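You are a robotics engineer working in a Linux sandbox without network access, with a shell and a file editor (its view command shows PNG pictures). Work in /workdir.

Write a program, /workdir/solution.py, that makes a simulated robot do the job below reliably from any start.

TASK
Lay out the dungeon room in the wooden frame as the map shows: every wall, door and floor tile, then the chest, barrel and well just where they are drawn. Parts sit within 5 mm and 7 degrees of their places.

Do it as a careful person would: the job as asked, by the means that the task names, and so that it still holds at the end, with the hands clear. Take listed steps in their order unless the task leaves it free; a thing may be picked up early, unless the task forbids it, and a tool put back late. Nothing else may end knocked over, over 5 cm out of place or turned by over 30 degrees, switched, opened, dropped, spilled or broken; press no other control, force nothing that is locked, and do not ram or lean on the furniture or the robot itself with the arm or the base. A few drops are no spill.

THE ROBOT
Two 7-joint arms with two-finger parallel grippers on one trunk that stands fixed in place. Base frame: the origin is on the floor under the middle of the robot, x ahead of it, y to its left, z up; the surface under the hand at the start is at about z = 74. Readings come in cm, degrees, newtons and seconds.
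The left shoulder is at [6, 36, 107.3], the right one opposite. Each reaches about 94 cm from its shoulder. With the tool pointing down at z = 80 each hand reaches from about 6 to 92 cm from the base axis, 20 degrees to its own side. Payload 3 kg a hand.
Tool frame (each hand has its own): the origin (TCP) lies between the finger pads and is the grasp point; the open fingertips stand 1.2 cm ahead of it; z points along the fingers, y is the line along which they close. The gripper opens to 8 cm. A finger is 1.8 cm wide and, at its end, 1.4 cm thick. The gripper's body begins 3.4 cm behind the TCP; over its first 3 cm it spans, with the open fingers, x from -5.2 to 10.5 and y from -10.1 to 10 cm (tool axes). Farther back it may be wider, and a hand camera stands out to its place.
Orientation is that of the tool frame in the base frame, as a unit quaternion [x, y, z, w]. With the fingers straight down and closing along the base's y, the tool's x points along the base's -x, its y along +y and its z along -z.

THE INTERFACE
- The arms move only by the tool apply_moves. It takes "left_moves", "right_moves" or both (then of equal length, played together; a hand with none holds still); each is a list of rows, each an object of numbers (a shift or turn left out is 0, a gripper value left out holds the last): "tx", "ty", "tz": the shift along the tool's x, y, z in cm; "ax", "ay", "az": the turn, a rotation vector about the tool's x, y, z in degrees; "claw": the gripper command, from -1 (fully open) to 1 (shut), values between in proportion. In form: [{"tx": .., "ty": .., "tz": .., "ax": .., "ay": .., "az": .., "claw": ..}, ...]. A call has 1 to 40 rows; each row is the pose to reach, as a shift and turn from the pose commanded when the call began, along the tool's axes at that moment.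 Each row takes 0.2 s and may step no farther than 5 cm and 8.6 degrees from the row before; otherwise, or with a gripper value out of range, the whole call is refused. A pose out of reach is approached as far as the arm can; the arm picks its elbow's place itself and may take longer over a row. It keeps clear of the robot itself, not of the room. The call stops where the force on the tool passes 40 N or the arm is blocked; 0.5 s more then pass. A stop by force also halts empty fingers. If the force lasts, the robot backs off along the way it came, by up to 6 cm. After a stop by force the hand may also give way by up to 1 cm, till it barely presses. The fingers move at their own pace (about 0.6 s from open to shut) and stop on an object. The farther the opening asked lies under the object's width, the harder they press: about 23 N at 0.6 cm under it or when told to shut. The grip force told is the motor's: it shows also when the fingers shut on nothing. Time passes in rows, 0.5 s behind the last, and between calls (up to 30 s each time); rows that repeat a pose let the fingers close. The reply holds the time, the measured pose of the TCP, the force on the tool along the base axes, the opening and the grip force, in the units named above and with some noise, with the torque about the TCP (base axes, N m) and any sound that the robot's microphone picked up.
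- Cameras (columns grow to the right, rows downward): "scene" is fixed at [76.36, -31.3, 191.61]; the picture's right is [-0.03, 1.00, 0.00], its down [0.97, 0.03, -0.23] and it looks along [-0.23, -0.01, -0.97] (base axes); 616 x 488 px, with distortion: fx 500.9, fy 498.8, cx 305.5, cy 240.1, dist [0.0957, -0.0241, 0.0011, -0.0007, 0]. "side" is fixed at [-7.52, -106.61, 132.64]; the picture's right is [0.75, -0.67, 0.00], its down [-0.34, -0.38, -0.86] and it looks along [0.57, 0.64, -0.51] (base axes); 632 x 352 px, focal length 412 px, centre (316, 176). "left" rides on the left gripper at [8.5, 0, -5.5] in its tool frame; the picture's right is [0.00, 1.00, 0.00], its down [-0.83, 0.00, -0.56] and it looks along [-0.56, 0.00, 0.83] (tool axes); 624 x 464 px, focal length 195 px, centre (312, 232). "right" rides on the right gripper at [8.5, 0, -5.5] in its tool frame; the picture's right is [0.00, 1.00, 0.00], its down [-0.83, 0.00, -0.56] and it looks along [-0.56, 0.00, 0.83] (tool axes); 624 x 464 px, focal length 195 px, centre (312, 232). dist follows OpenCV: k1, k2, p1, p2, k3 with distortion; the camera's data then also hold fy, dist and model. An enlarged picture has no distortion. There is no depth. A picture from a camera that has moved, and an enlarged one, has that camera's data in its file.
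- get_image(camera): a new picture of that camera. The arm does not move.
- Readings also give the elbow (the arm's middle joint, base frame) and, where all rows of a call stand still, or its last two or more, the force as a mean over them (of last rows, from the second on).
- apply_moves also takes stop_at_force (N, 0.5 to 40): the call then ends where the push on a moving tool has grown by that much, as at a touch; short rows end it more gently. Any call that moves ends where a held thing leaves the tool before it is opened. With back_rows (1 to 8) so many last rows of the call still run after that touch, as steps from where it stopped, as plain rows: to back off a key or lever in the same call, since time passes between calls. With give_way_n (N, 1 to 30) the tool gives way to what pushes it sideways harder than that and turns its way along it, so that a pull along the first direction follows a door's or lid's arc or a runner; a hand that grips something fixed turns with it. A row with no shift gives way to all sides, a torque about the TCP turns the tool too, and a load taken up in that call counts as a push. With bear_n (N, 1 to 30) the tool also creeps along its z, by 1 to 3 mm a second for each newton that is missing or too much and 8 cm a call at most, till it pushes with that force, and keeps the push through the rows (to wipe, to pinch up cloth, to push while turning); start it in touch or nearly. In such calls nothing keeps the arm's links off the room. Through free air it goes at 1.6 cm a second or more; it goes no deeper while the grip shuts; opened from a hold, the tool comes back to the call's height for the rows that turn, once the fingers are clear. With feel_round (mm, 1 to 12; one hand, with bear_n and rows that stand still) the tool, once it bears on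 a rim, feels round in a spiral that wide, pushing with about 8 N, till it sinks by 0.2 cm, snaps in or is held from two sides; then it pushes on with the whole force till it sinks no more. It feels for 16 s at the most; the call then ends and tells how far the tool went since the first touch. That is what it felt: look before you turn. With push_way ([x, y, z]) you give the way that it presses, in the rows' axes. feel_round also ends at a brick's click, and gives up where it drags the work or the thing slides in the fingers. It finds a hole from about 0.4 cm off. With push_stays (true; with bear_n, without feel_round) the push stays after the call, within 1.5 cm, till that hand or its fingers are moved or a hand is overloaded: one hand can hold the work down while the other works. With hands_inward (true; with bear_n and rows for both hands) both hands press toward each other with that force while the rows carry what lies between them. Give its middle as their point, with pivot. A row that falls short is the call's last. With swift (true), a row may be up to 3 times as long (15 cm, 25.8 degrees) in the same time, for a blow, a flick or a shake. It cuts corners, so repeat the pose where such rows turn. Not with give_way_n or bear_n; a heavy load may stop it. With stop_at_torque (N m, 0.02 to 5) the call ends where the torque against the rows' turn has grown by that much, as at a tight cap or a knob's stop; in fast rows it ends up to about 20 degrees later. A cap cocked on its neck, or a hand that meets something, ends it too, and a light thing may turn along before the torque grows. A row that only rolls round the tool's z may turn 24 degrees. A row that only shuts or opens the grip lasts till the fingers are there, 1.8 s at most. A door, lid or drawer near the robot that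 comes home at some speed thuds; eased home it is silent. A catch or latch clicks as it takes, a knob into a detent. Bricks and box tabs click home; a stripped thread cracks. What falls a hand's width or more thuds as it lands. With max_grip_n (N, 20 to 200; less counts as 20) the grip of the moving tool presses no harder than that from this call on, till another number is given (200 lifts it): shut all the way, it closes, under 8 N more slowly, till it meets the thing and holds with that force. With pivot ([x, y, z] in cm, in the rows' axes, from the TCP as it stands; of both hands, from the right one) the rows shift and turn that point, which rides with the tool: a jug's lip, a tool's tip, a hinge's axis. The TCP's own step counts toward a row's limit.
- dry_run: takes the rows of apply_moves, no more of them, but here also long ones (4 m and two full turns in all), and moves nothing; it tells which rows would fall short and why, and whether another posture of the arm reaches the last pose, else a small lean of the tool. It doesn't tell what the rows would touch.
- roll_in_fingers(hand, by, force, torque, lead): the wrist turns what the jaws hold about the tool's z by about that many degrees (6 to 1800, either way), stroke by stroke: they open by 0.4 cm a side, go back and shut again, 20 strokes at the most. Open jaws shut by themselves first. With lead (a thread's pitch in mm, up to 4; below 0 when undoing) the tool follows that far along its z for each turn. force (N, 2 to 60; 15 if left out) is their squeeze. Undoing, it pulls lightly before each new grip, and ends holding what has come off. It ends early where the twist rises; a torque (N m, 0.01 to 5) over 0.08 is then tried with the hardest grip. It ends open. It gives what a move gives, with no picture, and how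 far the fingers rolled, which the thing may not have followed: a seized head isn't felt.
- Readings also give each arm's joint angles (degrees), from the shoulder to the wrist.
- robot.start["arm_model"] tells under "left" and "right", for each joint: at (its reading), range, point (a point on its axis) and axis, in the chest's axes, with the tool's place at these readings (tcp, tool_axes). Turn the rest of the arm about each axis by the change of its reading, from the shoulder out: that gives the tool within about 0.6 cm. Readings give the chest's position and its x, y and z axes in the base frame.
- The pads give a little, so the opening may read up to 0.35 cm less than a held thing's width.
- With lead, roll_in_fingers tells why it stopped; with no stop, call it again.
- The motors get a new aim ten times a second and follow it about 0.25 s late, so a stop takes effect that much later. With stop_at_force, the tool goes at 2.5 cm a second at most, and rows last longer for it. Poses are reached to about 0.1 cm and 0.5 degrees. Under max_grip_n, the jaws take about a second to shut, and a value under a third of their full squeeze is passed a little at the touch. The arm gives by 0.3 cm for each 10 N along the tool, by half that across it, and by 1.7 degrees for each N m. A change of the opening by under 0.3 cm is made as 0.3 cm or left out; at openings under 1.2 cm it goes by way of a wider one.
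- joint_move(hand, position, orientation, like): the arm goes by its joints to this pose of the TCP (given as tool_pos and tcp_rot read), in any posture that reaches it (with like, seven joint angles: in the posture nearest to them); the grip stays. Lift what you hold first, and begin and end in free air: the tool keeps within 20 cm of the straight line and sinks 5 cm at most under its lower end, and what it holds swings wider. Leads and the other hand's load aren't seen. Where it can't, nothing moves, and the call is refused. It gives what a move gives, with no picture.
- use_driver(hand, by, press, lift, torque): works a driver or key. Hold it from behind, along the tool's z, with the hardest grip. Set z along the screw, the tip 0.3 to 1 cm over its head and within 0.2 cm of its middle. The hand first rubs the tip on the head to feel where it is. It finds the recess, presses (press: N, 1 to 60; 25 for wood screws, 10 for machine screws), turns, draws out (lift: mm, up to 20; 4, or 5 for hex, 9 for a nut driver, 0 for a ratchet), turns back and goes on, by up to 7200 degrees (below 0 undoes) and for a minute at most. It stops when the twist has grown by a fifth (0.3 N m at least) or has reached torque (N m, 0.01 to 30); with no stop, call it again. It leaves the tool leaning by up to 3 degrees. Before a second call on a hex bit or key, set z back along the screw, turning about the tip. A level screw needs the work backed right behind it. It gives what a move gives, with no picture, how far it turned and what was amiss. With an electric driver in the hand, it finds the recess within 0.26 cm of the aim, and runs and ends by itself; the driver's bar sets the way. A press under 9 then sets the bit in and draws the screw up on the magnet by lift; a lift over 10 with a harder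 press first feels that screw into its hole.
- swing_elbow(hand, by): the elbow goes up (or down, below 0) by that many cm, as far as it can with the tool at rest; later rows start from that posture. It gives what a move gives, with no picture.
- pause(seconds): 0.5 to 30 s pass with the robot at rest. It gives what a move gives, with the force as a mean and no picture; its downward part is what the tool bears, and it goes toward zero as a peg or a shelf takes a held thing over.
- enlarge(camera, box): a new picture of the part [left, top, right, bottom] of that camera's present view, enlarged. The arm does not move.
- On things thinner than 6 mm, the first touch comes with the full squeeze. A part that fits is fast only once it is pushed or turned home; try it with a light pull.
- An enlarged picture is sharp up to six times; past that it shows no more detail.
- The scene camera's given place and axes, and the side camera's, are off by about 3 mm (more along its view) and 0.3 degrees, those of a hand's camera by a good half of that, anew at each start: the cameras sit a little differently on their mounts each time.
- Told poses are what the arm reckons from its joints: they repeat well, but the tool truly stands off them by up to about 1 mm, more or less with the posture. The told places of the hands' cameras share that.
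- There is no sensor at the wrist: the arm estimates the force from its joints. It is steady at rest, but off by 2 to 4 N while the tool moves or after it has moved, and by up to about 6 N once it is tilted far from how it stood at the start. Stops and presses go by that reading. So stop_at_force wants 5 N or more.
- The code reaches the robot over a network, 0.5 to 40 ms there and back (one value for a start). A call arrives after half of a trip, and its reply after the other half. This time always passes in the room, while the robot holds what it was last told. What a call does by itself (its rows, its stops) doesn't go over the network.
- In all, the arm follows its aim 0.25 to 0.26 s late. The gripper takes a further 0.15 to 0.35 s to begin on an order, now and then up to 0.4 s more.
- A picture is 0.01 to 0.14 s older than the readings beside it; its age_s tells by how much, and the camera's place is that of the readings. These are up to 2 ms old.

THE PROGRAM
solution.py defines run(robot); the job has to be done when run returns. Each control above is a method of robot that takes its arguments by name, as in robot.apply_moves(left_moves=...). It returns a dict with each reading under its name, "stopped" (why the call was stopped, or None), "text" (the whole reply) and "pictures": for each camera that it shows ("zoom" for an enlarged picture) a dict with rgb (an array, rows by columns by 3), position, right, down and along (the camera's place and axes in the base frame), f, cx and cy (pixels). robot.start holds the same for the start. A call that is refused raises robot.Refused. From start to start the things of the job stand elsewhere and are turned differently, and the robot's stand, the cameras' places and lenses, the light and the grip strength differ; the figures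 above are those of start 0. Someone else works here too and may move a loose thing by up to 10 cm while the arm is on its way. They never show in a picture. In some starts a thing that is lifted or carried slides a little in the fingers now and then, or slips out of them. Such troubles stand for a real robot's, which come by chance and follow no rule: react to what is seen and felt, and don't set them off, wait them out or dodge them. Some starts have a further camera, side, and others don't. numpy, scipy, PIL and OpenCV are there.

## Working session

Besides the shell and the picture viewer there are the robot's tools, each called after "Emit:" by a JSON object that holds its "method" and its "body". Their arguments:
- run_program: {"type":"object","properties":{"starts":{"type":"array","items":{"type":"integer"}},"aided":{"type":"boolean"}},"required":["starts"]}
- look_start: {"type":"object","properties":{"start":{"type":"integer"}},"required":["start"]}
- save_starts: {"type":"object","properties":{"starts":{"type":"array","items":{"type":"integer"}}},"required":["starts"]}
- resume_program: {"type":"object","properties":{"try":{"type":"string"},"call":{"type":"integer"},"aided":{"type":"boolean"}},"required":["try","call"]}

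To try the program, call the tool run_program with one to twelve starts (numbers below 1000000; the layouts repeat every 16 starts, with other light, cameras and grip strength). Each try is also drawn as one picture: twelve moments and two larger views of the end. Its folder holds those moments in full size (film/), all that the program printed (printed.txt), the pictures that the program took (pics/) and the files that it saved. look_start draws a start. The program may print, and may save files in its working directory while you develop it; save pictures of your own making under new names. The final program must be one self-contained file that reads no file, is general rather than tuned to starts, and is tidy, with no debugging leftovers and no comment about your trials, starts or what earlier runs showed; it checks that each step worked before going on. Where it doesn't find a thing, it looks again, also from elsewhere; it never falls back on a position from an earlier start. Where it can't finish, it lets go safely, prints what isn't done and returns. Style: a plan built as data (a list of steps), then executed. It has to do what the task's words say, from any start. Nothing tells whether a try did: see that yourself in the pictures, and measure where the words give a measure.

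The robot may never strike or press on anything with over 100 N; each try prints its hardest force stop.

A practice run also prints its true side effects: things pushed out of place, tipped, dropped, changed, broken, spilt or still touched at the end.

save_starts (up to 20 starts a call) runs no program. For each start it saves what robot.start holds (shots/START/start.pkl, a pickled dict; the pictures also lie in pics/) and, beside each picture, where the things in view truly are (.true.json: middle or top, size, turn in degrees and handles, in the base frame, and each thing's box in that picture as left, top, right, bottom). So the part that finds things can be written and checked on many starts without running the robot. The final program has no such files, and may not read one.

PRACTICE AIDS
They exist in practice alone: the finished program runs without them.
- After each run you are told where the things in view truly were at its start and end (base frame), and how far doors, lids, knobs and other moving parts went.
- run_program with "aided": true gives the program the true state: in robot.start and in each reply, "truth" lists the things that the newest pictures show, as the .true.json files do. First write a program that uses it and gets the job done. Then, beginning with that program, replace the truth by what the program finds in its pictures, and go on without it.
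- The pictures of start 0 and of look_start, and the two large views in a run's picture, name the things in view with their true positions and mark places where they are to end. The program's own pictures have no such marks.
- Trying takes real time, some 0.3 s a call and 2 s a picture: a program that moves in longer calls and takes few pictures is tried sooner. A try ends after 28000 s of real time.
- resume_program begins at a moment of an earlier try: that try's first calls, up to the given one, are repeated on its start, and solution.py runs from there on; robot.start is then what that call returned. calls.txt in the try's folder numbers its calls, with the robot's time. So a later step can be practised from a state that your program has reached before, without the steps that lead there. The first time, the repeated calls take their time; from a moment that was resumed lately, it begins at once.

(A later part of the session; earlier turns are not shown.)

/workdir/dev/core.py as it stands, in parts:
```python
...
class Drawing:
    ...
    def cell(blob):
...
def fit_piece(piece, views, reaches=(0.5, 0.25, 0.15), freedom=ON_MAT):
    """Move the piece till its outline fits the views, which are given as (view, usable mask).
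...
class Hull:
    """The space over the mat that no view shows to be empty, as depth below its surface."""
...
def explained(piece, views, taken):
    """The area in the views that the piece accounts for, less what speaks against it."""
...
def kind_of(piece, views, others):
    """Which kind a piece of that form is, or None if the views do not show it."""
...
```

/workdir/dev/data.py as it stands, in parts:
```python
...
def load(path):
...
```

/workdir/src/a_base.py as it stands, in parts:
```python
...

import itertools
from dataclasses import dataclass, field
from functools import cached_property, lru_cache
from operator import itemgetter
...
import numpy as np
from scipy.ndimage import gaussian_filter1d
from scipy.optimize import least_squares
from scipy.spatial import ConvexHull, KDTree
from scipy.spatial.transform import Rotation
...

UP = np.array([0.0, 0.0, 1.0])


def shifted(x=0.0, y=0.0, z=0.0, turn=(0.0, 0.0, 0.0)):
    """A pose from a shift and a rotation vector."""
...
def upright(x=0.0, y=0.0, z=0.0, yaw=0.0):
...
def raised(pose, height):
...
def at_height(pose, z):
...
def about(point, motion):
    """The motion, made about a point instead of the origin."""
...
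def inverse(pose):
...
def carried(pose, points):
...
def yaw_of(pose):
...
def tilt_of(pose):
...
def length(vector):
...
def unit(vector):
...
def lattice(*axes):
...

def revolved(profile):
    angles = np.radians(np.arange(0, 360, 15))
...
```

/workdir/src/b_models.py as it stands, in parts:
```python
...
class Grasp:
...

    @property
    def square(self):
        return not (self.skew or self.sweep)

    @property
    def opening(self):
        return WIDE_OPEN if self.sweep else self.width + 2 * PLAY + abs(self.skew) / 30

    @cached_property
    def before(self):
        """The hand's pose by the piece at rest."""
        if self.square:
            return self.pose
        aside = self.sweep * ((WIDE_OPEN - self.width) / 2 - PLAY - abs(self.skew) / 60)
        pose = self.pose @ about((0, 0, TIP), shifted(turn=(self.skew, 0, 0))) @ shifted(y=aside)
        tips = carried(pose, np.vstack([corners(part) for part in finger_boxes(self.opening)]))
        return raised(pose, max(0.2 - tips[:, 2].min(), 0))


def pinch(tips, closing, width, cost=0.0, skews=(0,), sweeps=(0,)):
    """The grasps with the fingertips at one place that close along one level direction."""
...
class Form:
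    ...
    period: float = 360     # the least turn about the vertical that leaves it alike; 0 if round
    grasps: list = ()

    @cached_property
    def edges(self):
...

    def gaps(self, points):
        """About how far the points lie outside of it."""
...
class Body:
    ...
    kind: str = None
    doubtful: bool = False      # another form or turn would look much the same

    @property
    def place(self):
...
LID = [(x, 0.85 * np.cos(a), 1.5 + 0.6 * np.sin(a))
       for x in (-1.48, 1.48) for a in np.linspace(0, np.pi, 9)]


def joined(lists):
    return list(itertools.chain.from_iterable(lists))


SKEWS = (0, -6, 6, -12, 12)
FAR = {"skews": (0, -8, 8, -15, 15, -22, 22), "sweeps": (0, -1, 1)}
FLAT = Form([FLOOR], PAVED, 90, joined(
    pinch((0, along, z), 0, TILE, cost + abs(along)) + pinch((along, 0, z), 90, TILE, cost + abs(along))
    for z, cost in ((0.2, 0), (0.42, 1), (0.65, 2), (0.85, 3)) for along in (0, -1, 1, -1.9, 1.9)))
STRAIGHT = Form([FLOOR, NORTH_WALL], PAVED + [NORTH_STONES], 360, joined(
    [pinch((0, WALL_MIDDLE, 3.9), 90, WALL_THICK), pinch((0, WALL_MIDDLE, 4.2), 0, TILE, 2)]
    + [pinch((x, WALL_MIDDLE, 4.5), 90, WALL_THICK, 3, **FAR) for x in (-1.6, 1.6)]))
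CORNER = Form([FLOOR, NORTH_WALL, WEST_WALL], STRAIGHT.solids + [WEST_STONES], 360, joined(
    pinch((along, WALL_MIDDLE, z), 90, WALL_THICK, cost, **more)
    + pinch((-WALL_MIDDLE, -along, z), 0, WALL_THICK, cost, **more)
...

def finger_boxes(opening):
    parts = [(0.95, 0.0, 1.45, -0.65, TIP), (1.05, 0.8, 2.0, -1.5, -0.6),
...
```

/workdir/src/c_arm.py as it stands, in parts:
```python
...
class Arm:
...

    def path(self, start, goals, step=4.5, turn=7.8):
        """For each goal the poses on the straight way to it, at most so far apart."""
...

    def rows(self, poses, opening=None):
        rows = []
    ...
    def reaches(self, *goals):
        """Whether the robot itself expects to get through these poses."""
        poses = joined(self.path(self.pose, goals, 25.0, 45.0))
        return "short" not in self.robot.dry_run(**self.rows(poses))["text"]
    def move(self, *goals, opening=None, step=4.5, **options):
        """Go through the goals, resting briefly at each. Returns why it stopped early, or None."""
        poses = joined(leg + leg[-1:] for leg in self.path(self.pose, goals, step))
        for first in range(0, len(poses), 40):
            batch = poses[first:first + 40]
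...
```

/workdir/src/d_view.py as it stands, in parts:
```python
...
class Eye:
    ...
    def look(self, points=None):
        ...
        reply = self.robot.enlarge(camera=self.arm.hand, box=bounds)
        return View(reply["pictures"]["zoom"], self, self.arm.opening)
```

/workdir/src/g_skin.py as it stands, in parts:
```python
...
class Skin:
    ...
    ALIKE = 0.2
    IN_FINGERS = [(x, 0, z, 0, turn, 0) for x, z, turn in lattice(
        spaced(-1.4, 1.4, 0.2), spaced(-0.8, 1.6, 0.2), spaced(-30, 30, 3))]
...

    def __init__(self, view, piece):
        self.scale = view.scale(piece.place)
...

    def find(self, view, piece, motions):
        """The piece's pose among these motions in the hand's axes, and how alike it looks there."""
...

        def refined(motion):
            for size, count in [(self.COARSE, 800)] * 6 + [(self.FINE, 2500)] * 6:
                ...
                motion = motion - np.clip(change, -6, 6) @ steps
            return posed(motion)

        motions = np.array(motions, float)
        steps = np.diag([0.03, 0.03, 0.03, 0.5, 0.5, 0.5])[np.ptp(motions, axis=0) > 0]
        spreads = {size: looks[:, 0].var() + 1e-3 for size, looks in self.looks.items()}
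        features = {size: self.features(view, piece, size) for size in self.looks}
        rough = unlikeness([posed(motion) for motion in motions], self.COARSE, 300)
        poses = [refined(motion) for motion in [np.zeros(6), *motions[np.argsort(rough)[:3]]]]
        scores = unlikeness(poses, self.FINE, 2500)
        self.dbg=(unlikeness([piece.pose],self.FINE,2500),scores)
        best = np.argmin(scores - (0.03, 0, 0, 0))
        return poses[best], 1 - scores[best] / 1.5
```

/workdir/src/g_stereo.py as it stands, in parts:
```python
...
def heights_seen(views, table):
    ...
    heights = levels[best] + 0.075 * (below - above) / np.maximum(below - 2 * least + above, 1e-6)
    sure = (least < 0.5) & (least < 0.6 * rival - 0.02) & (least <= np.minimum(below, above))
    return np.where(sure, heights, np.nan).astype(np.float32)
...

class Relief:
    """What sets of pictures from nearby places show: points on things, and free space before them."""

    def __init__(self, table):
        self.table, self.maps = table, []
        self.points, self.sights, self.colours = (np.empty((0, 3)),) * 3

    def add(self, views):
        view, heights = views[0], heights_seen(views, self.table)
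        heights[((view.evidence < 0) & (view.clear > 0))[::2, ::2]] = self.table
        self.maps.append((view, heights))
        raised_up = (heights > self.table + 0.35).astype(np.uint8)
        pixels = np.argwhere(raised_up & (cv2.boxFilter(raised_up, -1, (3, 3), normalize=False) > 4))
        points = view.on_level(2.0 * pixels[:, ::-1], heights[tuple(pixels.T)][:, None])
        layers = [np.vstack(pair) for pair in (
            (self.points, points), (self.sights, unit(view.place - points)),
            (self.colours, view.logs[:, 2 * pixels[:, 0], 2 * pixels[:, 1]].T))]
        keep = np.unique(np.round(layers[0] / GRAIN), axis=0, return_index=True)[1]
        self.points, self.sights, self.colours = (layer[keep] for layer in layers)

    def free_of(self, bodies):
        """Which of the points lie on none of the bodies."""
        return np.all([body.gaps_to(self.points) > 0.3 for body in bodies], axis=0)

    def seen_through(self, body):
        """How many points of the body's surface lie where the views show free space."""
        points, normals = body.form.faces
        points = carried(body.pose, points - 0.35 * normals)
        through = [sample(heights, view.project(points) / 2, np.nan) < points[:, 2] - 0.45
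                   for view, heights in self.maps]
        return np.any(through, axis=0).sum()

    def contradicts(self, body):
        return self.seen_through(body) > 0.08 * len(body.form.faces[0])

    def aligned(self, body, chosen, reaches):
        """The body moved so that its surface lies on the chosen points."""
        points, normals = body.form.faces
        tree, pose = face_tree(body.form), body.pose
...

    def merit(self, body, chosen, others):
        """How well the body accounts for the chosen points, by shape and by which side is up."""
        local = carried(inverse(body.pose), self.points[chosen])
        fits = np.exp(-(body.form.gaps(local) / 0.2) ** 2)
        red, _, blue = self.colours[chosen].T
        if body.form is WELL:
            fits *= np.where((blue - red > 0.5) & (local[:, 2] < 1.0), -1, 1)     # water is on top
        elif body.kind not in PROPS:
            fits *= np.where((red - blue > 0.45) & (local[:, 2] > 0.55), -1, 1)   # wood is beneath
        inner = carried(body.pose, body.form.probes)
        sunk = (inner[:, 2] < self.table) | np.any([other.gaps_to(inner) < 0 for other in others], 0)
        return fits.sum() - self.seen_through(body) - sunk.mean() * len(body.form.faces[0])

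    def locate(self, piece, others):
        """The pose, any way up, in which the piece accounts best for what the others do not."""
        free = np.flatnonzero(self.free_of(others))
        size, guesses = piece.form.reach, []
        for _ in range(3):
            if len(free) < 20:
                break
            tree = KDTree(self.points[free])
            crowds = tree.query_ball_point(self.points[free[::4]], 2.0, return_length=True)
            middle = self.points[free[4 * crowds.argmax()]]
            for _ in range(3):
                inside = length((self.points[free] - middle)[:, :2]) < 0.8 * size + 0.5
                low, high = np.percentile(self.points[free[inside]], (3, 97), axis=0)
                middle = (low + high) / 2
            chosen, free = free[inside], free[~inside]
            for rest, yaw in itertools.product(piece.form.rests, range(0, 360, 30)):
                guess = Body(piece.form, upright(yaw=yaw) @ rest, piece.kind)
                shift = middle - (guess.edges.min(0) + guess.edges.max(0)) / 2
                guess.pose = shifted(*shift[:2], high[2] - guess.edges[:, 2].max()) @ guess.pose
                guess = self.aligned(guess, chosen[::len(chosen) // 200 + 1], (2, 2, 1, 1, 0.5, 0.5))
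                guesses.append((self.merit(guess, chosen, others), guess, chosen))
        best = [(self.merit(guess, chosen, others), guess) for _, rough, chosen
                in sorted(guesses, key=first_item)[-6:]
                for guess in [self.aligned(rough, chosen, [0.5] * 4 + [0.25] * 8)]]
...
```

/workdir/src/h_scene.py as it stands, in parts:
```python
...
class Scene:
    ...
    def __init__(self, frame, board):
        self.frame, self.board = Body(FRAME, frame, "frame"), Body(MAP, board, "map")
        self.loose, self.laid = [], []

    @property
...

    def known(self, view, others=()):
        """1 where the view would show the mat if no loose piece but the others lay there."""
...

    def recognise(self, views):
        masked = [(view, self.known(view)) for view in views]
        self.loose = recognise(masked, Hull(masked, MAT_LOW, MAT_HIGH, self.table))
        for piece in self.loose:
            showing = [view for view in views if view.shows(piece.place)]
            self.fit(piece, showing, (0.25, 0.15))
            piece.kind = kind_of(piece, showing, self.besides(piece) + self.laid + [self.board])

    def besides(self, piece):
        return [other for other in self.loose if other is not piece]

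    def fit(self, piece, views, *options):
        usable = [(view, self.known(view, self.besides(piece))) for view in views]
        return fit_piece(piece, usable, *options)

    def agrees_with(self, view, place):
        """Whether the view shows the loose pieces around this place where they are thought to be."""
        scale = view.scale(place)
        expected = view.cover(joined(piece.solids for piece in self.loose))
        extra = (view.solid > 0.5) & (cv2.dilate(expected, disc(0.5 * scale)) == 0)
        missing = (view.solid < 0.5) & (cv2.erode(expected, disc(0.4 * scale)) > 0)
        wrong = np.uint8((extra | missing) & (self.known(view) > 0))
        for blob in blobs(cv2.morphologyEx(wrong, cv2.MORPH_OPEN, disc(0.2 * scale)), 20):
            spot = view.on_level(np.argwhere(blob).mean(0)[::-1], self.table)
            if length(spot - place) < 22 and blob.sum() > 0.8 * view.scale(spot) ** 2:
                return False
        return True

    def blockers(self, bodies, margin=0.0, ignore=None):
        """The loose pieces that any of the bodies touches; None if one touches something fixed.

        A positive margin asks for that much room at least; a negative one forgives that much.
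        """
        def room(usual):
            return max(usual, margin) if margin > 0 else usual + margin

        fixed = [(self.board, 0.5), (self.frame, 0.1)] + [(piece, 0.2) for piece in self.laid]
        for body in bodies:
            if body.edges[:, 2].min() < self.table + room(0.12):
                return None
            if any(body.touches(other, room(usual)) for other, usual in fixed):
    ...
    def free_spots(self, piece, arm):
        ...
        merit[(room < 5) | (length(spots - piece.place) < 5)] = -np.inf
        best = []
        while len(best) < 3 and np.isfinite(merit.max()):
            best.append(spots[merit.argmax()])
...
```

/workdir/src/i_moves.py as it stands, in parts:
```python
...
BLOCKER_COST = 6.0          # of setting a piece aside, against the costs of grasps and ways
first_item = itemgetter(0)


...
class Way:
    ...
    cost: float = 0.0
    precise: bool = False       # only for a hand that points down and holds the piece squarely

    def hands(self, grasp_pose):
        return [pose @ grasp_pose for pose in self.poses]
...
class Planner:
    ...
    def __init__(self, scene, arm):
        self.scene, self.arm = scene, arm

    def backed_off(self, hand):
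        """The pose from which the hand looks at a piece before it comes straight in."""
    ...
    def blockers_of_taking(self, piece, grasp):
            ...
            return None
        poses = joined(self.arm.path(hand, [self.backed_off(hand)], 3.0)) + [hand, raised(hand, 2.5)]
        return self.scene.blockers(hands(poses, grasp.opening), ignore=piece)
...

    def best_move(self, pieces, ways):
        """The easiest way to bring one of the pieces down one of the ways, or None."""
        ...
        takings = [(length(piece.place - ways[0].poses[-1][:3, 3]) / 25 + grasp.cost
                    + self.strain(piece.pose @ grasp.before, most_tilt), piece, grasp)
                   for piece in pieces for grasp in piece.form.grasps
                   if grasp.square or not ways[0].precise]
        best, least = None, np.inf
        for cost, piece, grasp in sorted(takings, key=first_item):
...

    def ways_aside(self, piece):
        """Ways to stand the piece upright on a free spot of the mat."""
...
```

```bash
cd /workdir && python - <<'E'
def rep(p,a,b):
    s=open(p).read(); assert s.count(a)==1,(p,a,s.count(a)); open(p,'w').write(s.replace(a,b))
def cut(p,a,b,new):
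    s=open(p).read(); i=s.index(a); j=s.index(b,i) if b else len(s); open(p,'w').write(s[:i]+new+s[j:])

# ---- base
p='src/a_base.py'
rep(p,"import itertools\n","import itertools\nfrom collections import Counter\n")
rep(p,"from scipy.ndimage import gaussian_filter1d\n","from scipy.ndimage import gaussian_filter1d, grey_closing, maximum_filter1d\n")
rep(p,"from scipy.spatial import ConvexHull","from scipy.sparse import coo_matrix\nfrom scipy.sparse.csgraph import dijkstra\nfrom scipy.spatial import ConvexHull")
rep(p,"UP = np.array([0.0, 0.0, 1.0])\n","UP = np.array([0.0, 0.0, 1.0])\nfirst_item = itemgetter(0)\n")
rep(p,'''def revolved(''','''def joined(lists):
    return list(itertools.chain.from_iterable(lists))


def spread_out(places, merits, apart, count):
    """The indices of the best places, no two of them nearer than apart."""
    merits, best = np.array(merits, float), []
    while len(best) < count and merits.max(initial=-np.inf) > -np.inf:
        best.append(merits.argmax())
        merits[length(places - places[best[-1]]) < apart] = -np.inf
    return best


def revolved(''')

# ---- models
p='src/b_models.py'
cut(p,"def joined(lists):","SKEWS = ","")
rep(p,'''    grasps: list = ()

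''','''    grasps: list = ()       # for when it stands upright
    zones: list = ()        # (axis, box): parts that can be pinched along that axis, any way up

''')
rep(p,'''    @cached_property
    def probes(self):''','''    @cached_property
    def shell(self):
        return np.vstack([surface(block, 0.7) for block in self.blocks])

    @cached_property
    def probes(self):''')
rep(p,'''    def gaps(self, points):''','''    @cached_property
    def middle(self):
        return self.faces[0].mean(0)

    def gaps(self, points):''')
rep(p,'''    doubtful: bool = False      # another form or turn would look much the same
''','''    doubtful: bool = False      # another form or turn would look much the same
    inspected: bool = False     # it has just been measured from nearby
''')
rep(p,'''    @property
    def edges(self):
        return carried(self.pose, self.form.edges)
''','''    @property
    def middle(self):
        return carried(self.pose, self.form.middle)

    @property
    def edges(self):
        return carried(self.pose, self.form.edges)

    @property
    def bottom(self):
        return min(solid[:, 2].min() for solid in self.solids)
''')
cut(p,"SKEWS = ","FORMS = ",'''CHEST_BOX = box((-1.48, 1.48), (-0.85, 0.85), (0, 2.1))


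def plates(*blocks):
    return [(axis, block) for block in blocks for axis in range(3)]


def diameters(width, heights):
    across = box((-width / 2, width / 2), (-0.45, 0.45), heights)
    return [(0, across), (1, across[:, [1, 0, 2]])]


SKEWS = (0, -6, 6, -12, 12)
FAR = {"skews": (0, -8, 8, -15, 15, -22, 22), "sweeps": (0, -1, 1)}
FLAT = Form(
    [FLOOR], PAVED, 90,
    joined(pinch((0, along, z), 0, TILE, cost + abs(along))
           + pinch((along, 0, z), 90, TILE, cost + abs(along))
           for z, cost in ((0.2, 0), (0.42, 1), (0.65, 2), (0.85, 3))
           for along in (0, -1, 1, -1.9, 1.9)),
    plates(FLOOR))
STRAIGHT = Form(
    [FLOOR, NORTH_WALL], PAVED + [NORTH_STONES], 360,
    joined([pinch((0, WALL_MIDDLE, 3.9), 90, WALL_THICK), pinch((0, WALL_MIDDLE, 4.2), 0, TILE, 2)]
           + [pinch((x, WALL_MIDDLE, 4.5), 90, WALL_THICK, 3, **FAR) for x in (-1.6, 1.6)]),
    plates(FLOOR, NORTH_WALL))
CORNER = Form(
    [FLOOR, NORTH_WALL, WEST_WALL], STRAIGHT.solids + [WEST_STONES], 360,
    joined(pinch((along, WALL_MIDDLE, z), 90, WALL_THICK, cost, **more)
           + pinch((-WALL_MIDDLE, -along, z), 0, WALL_THICK, cost, **more)
           for along, z, cost, more in ((0.4, 3.9, 0, {}), (1.6, 4.4, 2, FAR))),
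    plates(FLOOR, NORTH_WALL, WEST_WALL))
CHEST = Form(
    [CHEST_BOX], [np.vstack([lattice(*CHEST_BOX.T[:2], (0,)), LID])], 180,
    pinch((0, 0, 0.85), 0, 2.96, 0, SKEWS) + pinch((0, 0, 0.85), 90, 1.7, 0.5, SKEWS),
    plates(CHEST_BOX))
BARREL = Form(
    [box((-1.05, 1.05), (-1.05, 1.05), (0, 2.75))],
    [revolved([(0.8, 0), (1.01, 0.7), (1.07, 1.38), (1.01, 2.05), (0.8, 2.75)])], 0,
    joined(pinch((0, 0, 0.85), closing, 2.14, 0, SKEWS) for closing in range(0, 180, 10)),
    diameters(2.14, (0.85, 1.9)) + [(2, box((-0.6, 0.6), (-0.6, 0.6), (0, 2.75)))])
WELL = Form(
    [box((-1.6, 1.6), (-1.6, 1.6), (0, 2.0))],
    [revolved([(1.46, 0), (1.6, 0.2), (1.6, 1.8), (1.46, 2.0)])], 0,
    joined(pinch((0, 0, 0.85), closing, 3.2, 0, SKEWS) for closing in range(0, 180, 10)),
    diameters(3.2, (0.1, 1.9)) + [(2, box((-1.2, 1.2), (-1.2, 1.2), (0, 2.0)))])

''')
rep(p,"np.linspace(0, np.pi, 9)]\n\n\n","np.linspace(0, np.pi, 9)]\n")
rep(p,'''def finger_boxes(opening):''','''PAD_STEP = 0.3
PAD = lattice(spaced(-0.75, 0.75, PAD_STEP), [0.0], spaced(-1.65, -0.15, PAD_STEP))     # from the tips


def finger_boxes(opening):''')

# ---- arm
p='src/c_arm.py'
cut(p,"    def path(self","    def rows(",'''    def between(self, start, goal, parts):
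        """The poses at these parts of the straight way from start to goal."""
        first, last = (np.r_[pose[:3, 3], self.angles(pose)] for pose in (start, goal))
        return [shifted(x, y, z, (lean_x, lean_y, 0.0)) @ upright(yaw=yaw) @ FINGERS_DOWN
                for x, y, z, lean_x, lean_y, yaw in first + np.outer(parts, last - first)]

    def path(self, start, goals, step=4.5, turn=7.8):
        """The poses on the straight ways from goal to goal, at most so far apart."""
        poses = []
        for start, goal in zip([start, *goals], goals):
            steps = max(length(goal[:3, 3] - start[:3, 3]) / step,
                        length(self.angles(goal) - self.angles(start)) / turn, 1)
            poses += self.between(start, goal, spaced(0, 1, 1 / steps)[1:])
        return poses

''')
rep(p,"poses = joined(self.path(self.pose, goals, 25.0, 45.0))","poses = self.path(self.pose, goals, 25.0, 45.0)")
rep(p,'''        """Go through the goals, resting briefly at each. Returns why it stopped early, or None."""
        poses = joined(leg + leg[-1:] for leg in self.path(self.pose, goals, step))
''','''        """Go through the goals. Returns why it stopped early, or None."""
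        poses = self.path(self.pose, goals, step) + [goals[-1]]
''')
rep('src/d_view.py','''        return View(reply["pictures"]["zoom"], self, self.arm.opening)''','''        self.arm.note(reply)
        return View(reply["pictures"]["zoom"], self, self.arm.opening)''')

# ---- skin
p='src/g_skin.py'
cut(p,"    IN_FINGERS = ","    def __init__",'''    # The motions to try, in the hand's axes, and which part of them seldom happens.
    IN_FINGERS = lattice(spaced(-1.4, 1.4, 0.2), [0], spaced(-0.8, 1.8, 0.2),
                         [0], spaced(-30, 30, 3), [0]), 0
    LET_GO = lattice(spaced(-0.6, 0.6, 0.2), spaced(-0.6, 0.6, 0.2), spaced(-0.4, 0.8, 0.4),
                     [0], [0], spaced(-8, 8, 4)), 2

''')
rep(p,"def find(self, view, piece, motions):","def find(self, view, piece, motions, seldom):")
rep(p,"def refined(motion):","def refined(motion, free):\n            steps = np.diag([0.03, 0.03, 0.03, 0.5, 0.5, 0.5])[free]")
rep(p,"            return posed(motion)\n","            return motion\n")
cut(p,"        motions = np.array(motions, float)\n",None,'''        spreads = {size: looks[:, 0].var() + 1e-3 for size, looks in self.looks.items()}
        features = {size: self.features(view, piece, size) for size in self.looks}
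        rough = unlikeness([posed(motion) for motion in motions], self.COARSE, 300)
        free, usual = np.ptp(motions, axis=0) > 0, np.abs(motions[:, seldom]) < 1e-6
        found = [refined(motion, free & (np.arange(6) != seldom))
                 for motion in (np.zeros(6), motions[usual][rough[usual].argmin()])]
        found += [refined(motion, free) for motion in motions[np.argsort(rough)[:2]]]
        scores = unlikeness([posed(motion) for motion in found], self.FINE, 2500)
        best = np.argmin(scores + [0.01 * length(motion[:3]) + 0.25 * min(abs(motion[seldom]), 0.4)
                                   for motion in found])
        return posed(found[best]), 1 - scores[best] / 1.5
''')

# ---- stereo
p='src/g_stereo.py'
rep(p,"(least < 0.5) & (least < 0.6 * rival - 0.02)","(least < 0.6) & (least < 0.62 * rival - 0.02)")
cut(p,"class Relief:","    def seen_through",'''class Relief:
    """What sets of pictures from nearby places show: points on things, and free space before them."""

    def __init__(self, table):
        self.table, self.maps = table, []
        self.points, self.sights = np.empty((0, 3)), np.empty((0, 3))

    def add(self, views):
        view, heights = views[0], heights_seen(views, self.table)
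        heights[((view.evidence < 0) & (view.clear > 0))[::2, ::2]] = self.table
        self.maps.append((view, heights))
        high = (heights > self.table + 0.35).astype(np.uint8)
        pixels = np.argwhere(high & (cv2.boxFilter(high, -1, (3, 3), normalize=False) > 4))
        points = view.on_level(2.0 * pixels[:, ::-1], heights[tuple(pixels.T)][:, None])
        points = np.vstack([self.points, points[length(points - view.place) < 38]])
        sights = np.vstack([self.sights, unit(view.place - points[len(self.points):])])
        keep = np.unique(np.round(points / GRAIN), axis=0, return_index=True)[1]
        self.points, self.sights = points[keep], sights[keep]

    def heaps(self, size, bodies, place, count):
        """The densest heaps of points near the place that lie on none of the bodies."""
        free = length((self.points - place)[:, :2]) < 24
        for body in bodies:
            free &= body.gaps_to(self.points) > (1.5 if body.form is MAP else 0.35)
        free = np.flatnonzero(free)
        for _ in range(count):
            if len(free) < 20:
                break
            points = self.points[free]
            crowds = KDTree(points).query_ball_point(points[::3], 1.5, return_length=True)
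            middle = points[3 * crowds.argmax()]
            for _ in range(3):
                inside = length((points - middle)[:, :2]) < size
                middle = np.percentile(points[inside], (3, 97), axis=0).mean(0)
            yield free[inside]
            free = free[~inside]

''')
cut(p,"    def merit(",None,'''    def merit(self, body, chosen, others):
        """The number of chosen points that the body accounts for, less what speaks against it."""
        fits = np.exp(-(body.form.gaps(carried(inverse(body.pose), self.points[chosen])) / 0.2) ** 2)
        inner = carried(body.pose, body.form.probes)
        sunk = (inner[:, 2] < self.table) | np.any([other.gaps_to(inner) < 0 for other in others], 0)
        return fits.sum() - self.seen_through(body) - sunk.mean() * len(body.form.faces[0])

    def guesses(self, piece, others):
        """Poses, any way up, in which the piece accounts for a heap; each with that heap."""
        rough = []
        for heap in self.heaps(0.8 * piece.form.reach + 0.7, others, piece.place, 3):
            low, high = np.percentile(self.points[heap], (3, 97), axis=0)
            for rest, yaw in itertools.product(piece.form.rests, range(0, 360, 30)):
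                guess = Body(piece.form, upright(yaw=yaw) @ rest, piece.kind)
                shift = (low + high - guess.edges.min(0) - guess.edges.max(0)) / 2
                guess.pose = shifted(*shift[:2], high[2] - guess.edges[:, 2].max()) @ guess.pose
                guess = self.aligned(guess, heap[::len(heap) // 200 + 1], (2, 2, 1, 1, 0.5, 0.5))
                rough.append((self.merit(guess, heap, others), guess, heap))
        return [(self.aligned(guess, heap, [0.5] * 4 + [0.25] * 8), heap)
                for _, guess, heap in sorted(rough, key=first_item)[-12:]]

    def right_way_up(self, piece):
        """The piece's pose, turned over if it is much alike at both ends and the colours say so."""
        if piece.form not in (FLAT, WELL, BARREL):
            return piece.pose
        top, votes = piece.form.bounds[1, 2], 0.1 * piece.pose[2, 2]
        for (view, _), (z, side) in itertools.product(self.maps, ((top - 0.1, 1), (0.0, -1))):
            patch = carried(piece.pose, lattice(spaced(-0.4, 0.4, 0.2), spaced(-0.4, 0.4, 0.2), [z]))
            pixels = view.project(patch)
            facing = side * unit(view.place - patch[0]) @ piece.pose[:3, 2]
            if piece.form is not BARREL and facing > 0.3 and sample(view.clear, pixels).min() > 0.9:
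                warmth = np.median(sample(view.logs[0] - view.logs[2], pixels))
                water_or_stone = warmth < (-0.45 if piece.form is WELL else 0.3)
                votes += side * facing * (1 if water_or_stone else -1)
        return piece.pose if votes > 0 else piece.pose @ about((0, 0, top / 2), shifted(turn=(180, 0, 0)))
''')

# ---- scene
p='src/h_scene.py'
rep(p,"        self.loose, self.laid = [], []\n","        self.loose, self.laid, self.lost = [], [], []\n")
rep(p,'''    def known(self, view''','''    @property
    def bodies(self):
        return [self.frame, self.board, *self.laid, *self.loose]

    def on_mat(self, piece):
        return abs(piece.bottom - self.table) < 0.02 and any(
            rest[2, :3] @ piece.pose[2, :3] > 0.9999 for rest in piece.form.rests)

    def astray(self):
        """The loose pieces that do not stand upright on the mat."""
        return [piece for piece in self.loose if tilt_of(piece.pose) > 1 or not self.on_mat(piece)]

    def lose(self, piece):
        """Note that the piece is somewhere about its pose, but no longer known to be there."""
        for pieces in (self.loose, self.laid, self.lost):
            if piece in pieces:
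                pieces.remove(piece)
        self.lost.append(piece)

    def known(self, view''')
cut(p,"    def recognise(self, views):","    def besides(",'''    def recognise(self, views):
        """Find the pieces that stand on the mat anew."""
        astray = self.astray()
        masked = [(view, self.known(view, astray)) for view in views]
        found = recognise(masked, Hull(masked, MAT_LOW, MAT_HIGH, self.table))
        self.loose, self.lost = astray + found, []
        for piece in found:
            showing = [view for view in views if view.shows(piece.place)]
            self.fit(piece, showing, (0.25, 0.15))
            piece.kind = kind_of(piece, showing, self.besides(piece) + self.laid + [self.board])

    def settled(self, piece):
        """The piece's pose, put exactly on the mat if it very nearly rests there."""
        pose = piece.pose
        if not piece.form.period:
            pose = pose @ upright(yaw=np.degrees(np.arctan2(-pose[2, 0], pose[2, 1])))
        rest = max(piece.form.rests, key=lambda rest: rest[2, :3] @ pose[2, :3])
        level = Body(piece.form, upright(yaw=yaw_of(pose @ inverse(rest))) @ rest)
        level.pose = shifted(*(piece.middle - level.middle)[:2], self.table - level.bottom) @ level.pose
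        fits = (tilt_of(pose @ inverse(rest)) < (7 if piece.kind not in PROPS else 20)
                and abs(level.middle[2] - piece.middle[2]) < 0.35
                and self.frame.gap_to(carried(level.pose, piece.form.probes)) > 0)
        return level.pose if fits else pose

    def locate(self, piece, relief):
        """Look for a lost piece in the relief. Returns whether it was found."""
        views = [(view, self.known(view, self.loose)) for view, _ in relief.maps]
        blank = [np.zeros(view.solid.shape, np.uint8) for view, _ in views]
        best, most = None, 0.06 * len(piece.form.faces[0])
        for guess, heap in relief.guesses(piece, self.bodies):
            guess.pose = self.settled(guess)
            if self.on_mat(guess):
                fit_piece(guess, views, (0.4, 0.2))
            merit = (relief.merit(guess, heap, self.bodies)
                     + explained(guess, views, blank) / GRAIN ** 2 / len(views))
            if merit > most:
                best, most = guess, merit
        if best:
            piece.pose, piece.inspected = relief.right_way_up(best), True
            self.lost.remove(piece)
            self.loose.append(piece)
        return bool(best)

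''')
cut(p,"    def agrees_with(","    def blockers(",'''    def surprise(self, view, place):
        """A spot near the place where the view does not show what is thought to be there, or None."""
        scale = view.scale(place)
        expected = view.cover(joined(piece.solids for piece in self.loose))
        extra = (view.solid > 0.5) & (cv2.dilate(expected, disc(0.5 * scale)) == 0)
        missing = (view.solid < 0.5) & (cv2.erode(expected, disc(0.4 * scale)) > 0)
        wrong = np.uint8((extra | missing) & (self.known(view) > 0))
        for blob in blobs(cv2.morphologyEx(wrong, cv2.MORPH_OPEN, disc(0.2 * scale)), 20):
            spot = view.on_level(np.argwhere(blob).mean(0)[::-1], self.table + 1)
            if length(spot - place) < 20 and blob.sum() > 0.8 * view.scale(spot) ** 2:
                return spot
        return None

''')
cut(p,"        best = []\n",None,'''        return spots[spread_out(spots, merit, 8, 3)]


class Terrain:
    """The height of everything on the table, as a map in which all things are a little wider."""

    LOW, HIGH, STEP, COARSE = np.array([0.0, -120.0]), np.array([114.0, 48.0]), 0.25, 6
    NEIGHBOURS = [(1, 0), (0, 1), (1, 1), (1, -1), (2, 1), (1, 2), (2, -1), (1, -2)]

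    def __init__(self, bodies, floor):
        self.heights = np.full(((self.HIGH - self.LOW) / self.STEP).astype(int), floor, np.float32)
        points = np.vstack([carried(body.pose, body.form.shell) for body in bodies])
        np.maximum.at(self.heights, self.cells(points), points[:, 2].astype(np.float32))
        self.heights = cv2.dilate(self.heights, disc(0.75 / self.STEP))

    def cells(self, points):
        cells = np.round((points[:, :2] - self.LOW) / self.STEP).astype(int)
        return tuple(np.clip(cells, 0, np.subtract(self.heights.shape, 1)).T)

    def room_under(self, points):
        return (points[:, 2] - self.heights[self.cells(points)]).min()

    def track(self, ends, level, hand_over, arm):
        """A smooth line over the table between two points, around what rises above the level.

        What travels is about a tile wide at the bottom, and a hand wide from hand_over up.
        """
        step = self.STEP * self.COARSE
        coarse = self.heights[::self.COARSE, ::self.COARSE]
        climb = np.maximum(cv2.dilate(coarse, disc(3)), cv2.dilate(coarse, disc(7)) - hand_over) - level
        places = self.LOW + step * lattice(*map(np.arange, coarse.shape))
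        radii = length(places - arm.shoulder[:2])
        costs = (1 + 0.8 * np.maximum(climb.ravel(), 0) + np.maximum(np.abs(radii - 51) - 21, 0)
                 + 3 * np.maximum(MAT_LOW[0] + 8 - places[:, 0], 0))
        nodes = np.arange(coarse.size).reshape(coarse.shape)[:-2, 2:-2].ravel()
        onward = nodes + np.dot(self.NEIGHBOURS, (coarse.shape[1], 1))[:, None]
        weights = length(self.NEIGHBOURS)[:, None] * (costs[nodes] + costs[onward])
        graph = coo_matrix((weights.ravel(), (np.tile(nodes, len(onward)), onward.ravel())),
                           (coarse.size,) * 2)
        first, last = (length(places - end[:2]).argmin() for end in ends)
        before = dijkstra(graph, False, last, return_predecessors=True)[1]
        chain = [first]
        while before[chain[-1]] >= 0:
            chain.append(before[chain[-1]])
        line = np.vstack([ends[0][:2], places[chain[1:-1]], ends[1][:2]])
        line[1:-1] = (line[:-2] + 2 * line[1:-1] + line[2:]) / 4
        return line
''')

# ---- moves
p='src/i_moves.py'
rep(p,"first_item = itemgetter(0)\n","")
rep(p,'''        self.scene, self.arm = scene, arm
''','''        self.scene, self.arm = scene, arm
        self.setbacks = Counter()       # how often a grasp on a piece has failed
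''')
rep(p,"poses = joined(self.arm.path(hand, [self.backed_off(hand)], 3.0)) + [hand, raised(hand, 2.5)]","poses = self.arm.path(hand, [self.backed_off(hand)], 3.0) + [hand, raised(hand, 2.5)]")
rep(p,"def best_move(self, pieces, ways):","def best_move(self, pieces, ways, grasps=None):")
rep(p,'''                    + self.strain(piece.pose @ grasp.before, most_tilt), piece, grasp)
                   for piece in pieces for grasp in piece.form.grasps
''','''                    + self.strain(piece.pose @ grasp.before, most_tilt)
                    + self.setbacks[piece, grasp], piece, grasp)
                   for piece in pieces for grasp in (piece.form.grasps if grasps is None else grasps)
''')
cut(p,"    def ways_aside(",None,'''    def ways_aside(self, piece, landing=np.eye(4)):
        """Ways to put the piece on a free spot of the mat, upright or as the landing has it."""
        period = piece.form.period or 60 if tilt_of(landing) < 1 else 360
        return [Way([upright(*spot + rise * UP, yaw) @ landing for rise in (HEADROOM + 0.5, 0.0)],
                    rank / 2)
                for rank, spot in enumerate(self.scene.free_spots(piece, self.arm))
                for yaw in range(0, period, 30)]

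    def grasps_between(self, form, poses):
        """Grasps that suit a piece in each of these poses, whichever way up it is in them."""
        grasps = []
        for (axis, zone), side, angle in itertools.product(form.zones, (-1, 1), np.arange(0, 360, 7.5)):
            closing, across = side * np.eye(3)[axis], np.eye(3)[axis - 1]
            turn = shifted(turn=angle * closing)
            turn[:3, :3] = turn[:3, :3] @ np.column_stack([across, closing, np.cross(across, closing)])
            if max(hand_tilt(pose @ turn) for pose in poses) > 60:
                continue
            width = np.ptp(zone[:, axis])
            tips = lattice(*([span.mean()] if index == axis else spaced(span[0] - 1.2, span[1] + 1.2, 0.2)
                             for index, span in enumerate(zone.T)))
            hand = carried(turn @ shifted(z=-TIP), hand_form(round(width + 2 * PLAY, 1)).edges)
            for pose in poses:
                tips = tips[carried(pose, tips)[:, 2] + (hand @ pose[2, :3]).min() > self.scene.table + 0.17]
            pads = tips[:, None] + carried(turn, PAD)
            area = ((pads > zone[0]) & (pads < zone[1])).all(-1).sum(1) * PAD_STEP ** 2
            cost = 3 * np.maximum(1.6 - area, 0) + 0.3 * length(tips - 1.5 * turn[:3, 2] - form.middle)
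            grasps += [Grasp(shifted(*tips[index]) @ turn @ shifted(z=-TIP), width, cost[index])
                       for index in spread_out(tips, np.where(area > 0.3, -cost, -np.inf), 0.9, 8)]
        return grasps

    def move_aside(self, piece):
        """The easiest move of the piece to a free spot, as near to upright as can be; or None."""
        if tilt_of(piece.pose) < 5 and (move := self.best_move([piece], self.ways_aside(piece))):
            return move
        for landing in landings(piece):
            grasps = self.grasps_between(piece.form, [piece.pose, raised(landing, self.scene.table)])
            if grasps and (move := self.best_move([piece], self.ways_aside(piece, landing), grasps)):
                return move
        return None

    def is_free(self, pose, margin):
        return self.arm.leeway(pose) > 0 and self.scene.blockers(hands([pose], WIDE_OPEN), margin) == []

    def route(self, goal, opening, load=None):
        """The poses that lead to the goal, or None. A load goes low, and around tall things."""
        arm, scene, start = self.arm, self.scene, self.arm.pose
        terrain = Terrain(scene.bodies, scene.table + (0.0 if load else WALL_TOP))
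        points, middle = hand_form(round(opening, 1)).shell, np.zeros(3)
        if load:
            held = inverse(start) @ load.pose
            points = np.vstack([points, carried(held, load.form.shell)])
            middle = carried(held, load.form.bounds.mean(0))
        bottom, end = min(((carried(pose, points)[:, 2].min(), pose) for pose in (start, goal)),
                          key=first_item)
        line = terrain.track([carried(start, middle), carried(goal, middle)], bottom - HEADROOM,
                             end[2, 3] + 3.4 - bottom, arm)
        along = np.r_[0, np.cumsum(length(np.diff(line, axis=0)) + 1e-6)]
        steps = max(along[-1] / (2.2 if load else 4.0), length(arm.angles(goal) - arm.angles(start)) / 7.5)
        parts = spaced(0, 1, 1 / max(steps, 1))
        places = np.column_stack([np.interp(parts * along[-1], along, axis) for axis in line.T])
        poses = [shifted(*place - carried(pose, middle)[:2]) @ pose
                 for place, pose in zip(places, arm.between(start, goal, parts))]
        heights = np.array([pose[2, 3] for pose in poses])
        needed = heights + [HEADROOM - terrain.room_under(carried(pose, points)) for pose in poses]
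        heights = np.maximum(heights, grey_closing(maximum_filter1d(needed, 3), 4, mode="nearest"))
        poses = [at_height(pose, z) for pose, z in zip(poses, heights)]
        if min(map(arm.leeway, poses)) < min(arm.leeway(start), arm.leeway(goal), 0) - 1.0:
            return None
        return [poses[0], *poses, poses[-1], goal]


def landings(piece):
    """How a piece may be put on the mat, the best first: upright, tipped so that it falls upright,
    on its side if it is upside down, or as it lies now."""
    form, turns = piece.form, [np.eye(4)]
    for angle, (x, y) in itertools.product((15, 30, 45), ((1, 0), (-1, 0), (0, 1), (0, -1))):
        to_edge = ((form.bounds - form.middle) @ (x, y, 0)).max()
        if angle < np.degrees(np.arctan2(to_edge, form.middle[2])) - 13:
            turns.append(shifted(turn=(-angle * y, angle * x, 0)))
    if tilt_of(piece.pose) > 110:
        turns += [rest for rest in form.rests if abs(tilt_of(rest) - 90) < 1]
    if tilt_of(piece.pose) > 45:
        turns.append(max(form.rests, key=lambda rest: rest[2, :3] @ piece.pose[2, :3]))
    bodies = [Body(form, turn) for turn in turns]
    return [shifted(*-body.middle[:2], -body.bottom) @ body.pose for body in bodies]
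''')
E
cat > src/j_plan.py <<'E'


# ---------------------------------------------------------------------------- the plan

PITCH = TILE - 0.02         # tiles are laid edge to edge about the middle of the frame
FINGER_ROOM = 2.2           # the last floor tile is set down this far out, then pushed home


@dataclass(frozen=True)
class Survey:
    """Find the pieces on the mat."""

    def __str__(self):
        return "finding the pieces"


@dataclass(frozen=True)
class KeepInReach:
    """Move a prop if the finished walls would stand in the way of taking it."""
    kind: str

    def __str__(self):
        return f"keeping the {self.kind} in reach"


@dataclass(frozen=True)
class Lay:
    """Put a piece of this kind at (x, y, z, yaw) of the frame."""
    kind: str
    place: tuple
    outward: tuple = (0, 0)     # from where a tile comes up against those before it
    aside: tuple = (0.0, 0.0)   # how far off its place it is set down, to be pushed from there

    def __str__(self):
        return f"the {self.kind} at ({self.place[0]:.1f}, {self.place[1]:.1f})"


@dataclass(frozen=True)
class Check:
    """Look the finished room over."""

    def __str__(self):
        return "the last check"


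def tile_at(drawing, row, column, aside=(0.0, 0.0)):
    """The step that lays the tile of one cell."""
    middle = np.array([row, column]) - (CELLS - 1) / 2
    border = np.where(np.abs(middle) > CELLS / 2 - 1, np.sign(middle), 0)
    door = (row, column) in drawing.doors
    facing = np.degrees(np.arctan2(border[1], border[0]))
    if border.all():
        kind, yaw = "door corner" if door else "corner", facing - 135
    elif border.any():
        kind, yaw = "door" if door else "wall", facing - 90
    else:
        kind, yaw = "grate" if (row, column) in drawing.grates else "flagstone", 0.0
    return Lay(kind, (*middle * PITCH, 0.0, yaw), tuple(np.sign(middle)), aside)


def build_plan(drawing):
    """Floor first, while the fingers still fit beside it; then sides, corners and props."""
    floor = [(2, 2), (2, 1), (1, 2), (1, 1, (0.0, -FINGER_ROOM))]
    sides = [(3, 1), (3, 2), (2, 0), (1, 0), (2, 3), (1, 3), (0, 1), (0, 2)]
    corner_cells = [(3, 0), (3, 3), (0, 0), (0, 3)]
    return [Survey(),
            *(tile_at(drawing, *cell) for cell in floor),
            *(KeepInReach(kind) for kind in PROPS),
            *(tile_at(drawing, *cell) for cell in sides + corner_cells),
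            *(Lay(kind, (x, y, PAVING, yaw)) for kind in PROPS for x, y, yaw in [drawing.props[kind]]),
            Check()]


def places_of(step, scene):
    """The poses in which a piece is right for the step."""
    return [scene.frame.pose @ upright(*step.place) @ upright(yaw=turn)
            for turn in range(0, 360, FORMS[step.kind].period or 90)]


def ways_in(step, scene):
    """The ways to bring a piece into the frame: from outside, low, and against its neighbours."""
    def out(pose, offset):
        return shifted(*scene.frame.pose[:3, :2] @ offset) @ pose

    def tipped(pose, rise, angle):
        return raised(pose, rise) @ about((0, -HALF, 0), shifted(turn=(angle, 0, 0)))

    form, outward = FORMS[step.kind], np.array(step.outward, float)
    offsets = [(2.0, 2.0), (0.45, 2.0), (2.0, 0.45)] if form in (STRAIGHT, CORNER) else []
    ways = []
    for place in (out(place, step.aside) for place in places_of(step, scene)):
        if form is STRAIGHT:
            # Tipped inward, its floor meets the tiles inside while its wall still clears the rim.
            ends = [(tipped(place, 0.5, max(angle, 5)), tipped(place, 0, angle), angle / 4)
                    for angle in (0, 2.5, 5, 8)]
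        else:
            ends = [(raised(place, RIM + 0.3 if form is CORNER else 0.35), place, 0.0)]
        for (low, last, cost), offset in itertools.product(
                ends, offsets + [(0.45, 0.45), (0.45, 0.0), (0.0, 0.45), (0.0, 0.0)]):
            far = out(at_height(low, place[2, 3] + RIM + HEADROOM + 0.1), outward * offset)
            near = out(low, outward * np.minimum(offset, 0.45))
            inner = carried(near, form.probes + 0.3 * np.sign(form.probes) * (1, 1, 0))
            if all(piece.gap_to(inner) > -0.12 for piece in scene.laid):
                ways.append(Way([far, near, low, last], cost + (4 - sum(offset)) / 5 + 2 * offset.count(0),
                                out(np.eye(4), outward)[:3, 3]))
    return ways
E
python - <<'E'
def rep(p,a,b):
    s=open(p).read(); assert s.count(a)==1,(p,a,s.count(a)); open(p,'w').write(s.replace(a,b))
p='/workdir/src/i_moves.py'
rep(p,'''    precise: bool = False       # only for a hand that points down and holds the piece squarely

''','''    outward: np.ndarray = None  # for a way into the frame: away from the tiles that it meets

    @property
    def precise(self):
        """Whether it needs a hand that points down and holds the piece squarely."""
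        return self.outward is not None

''')
E
```

```text
(no output)
```

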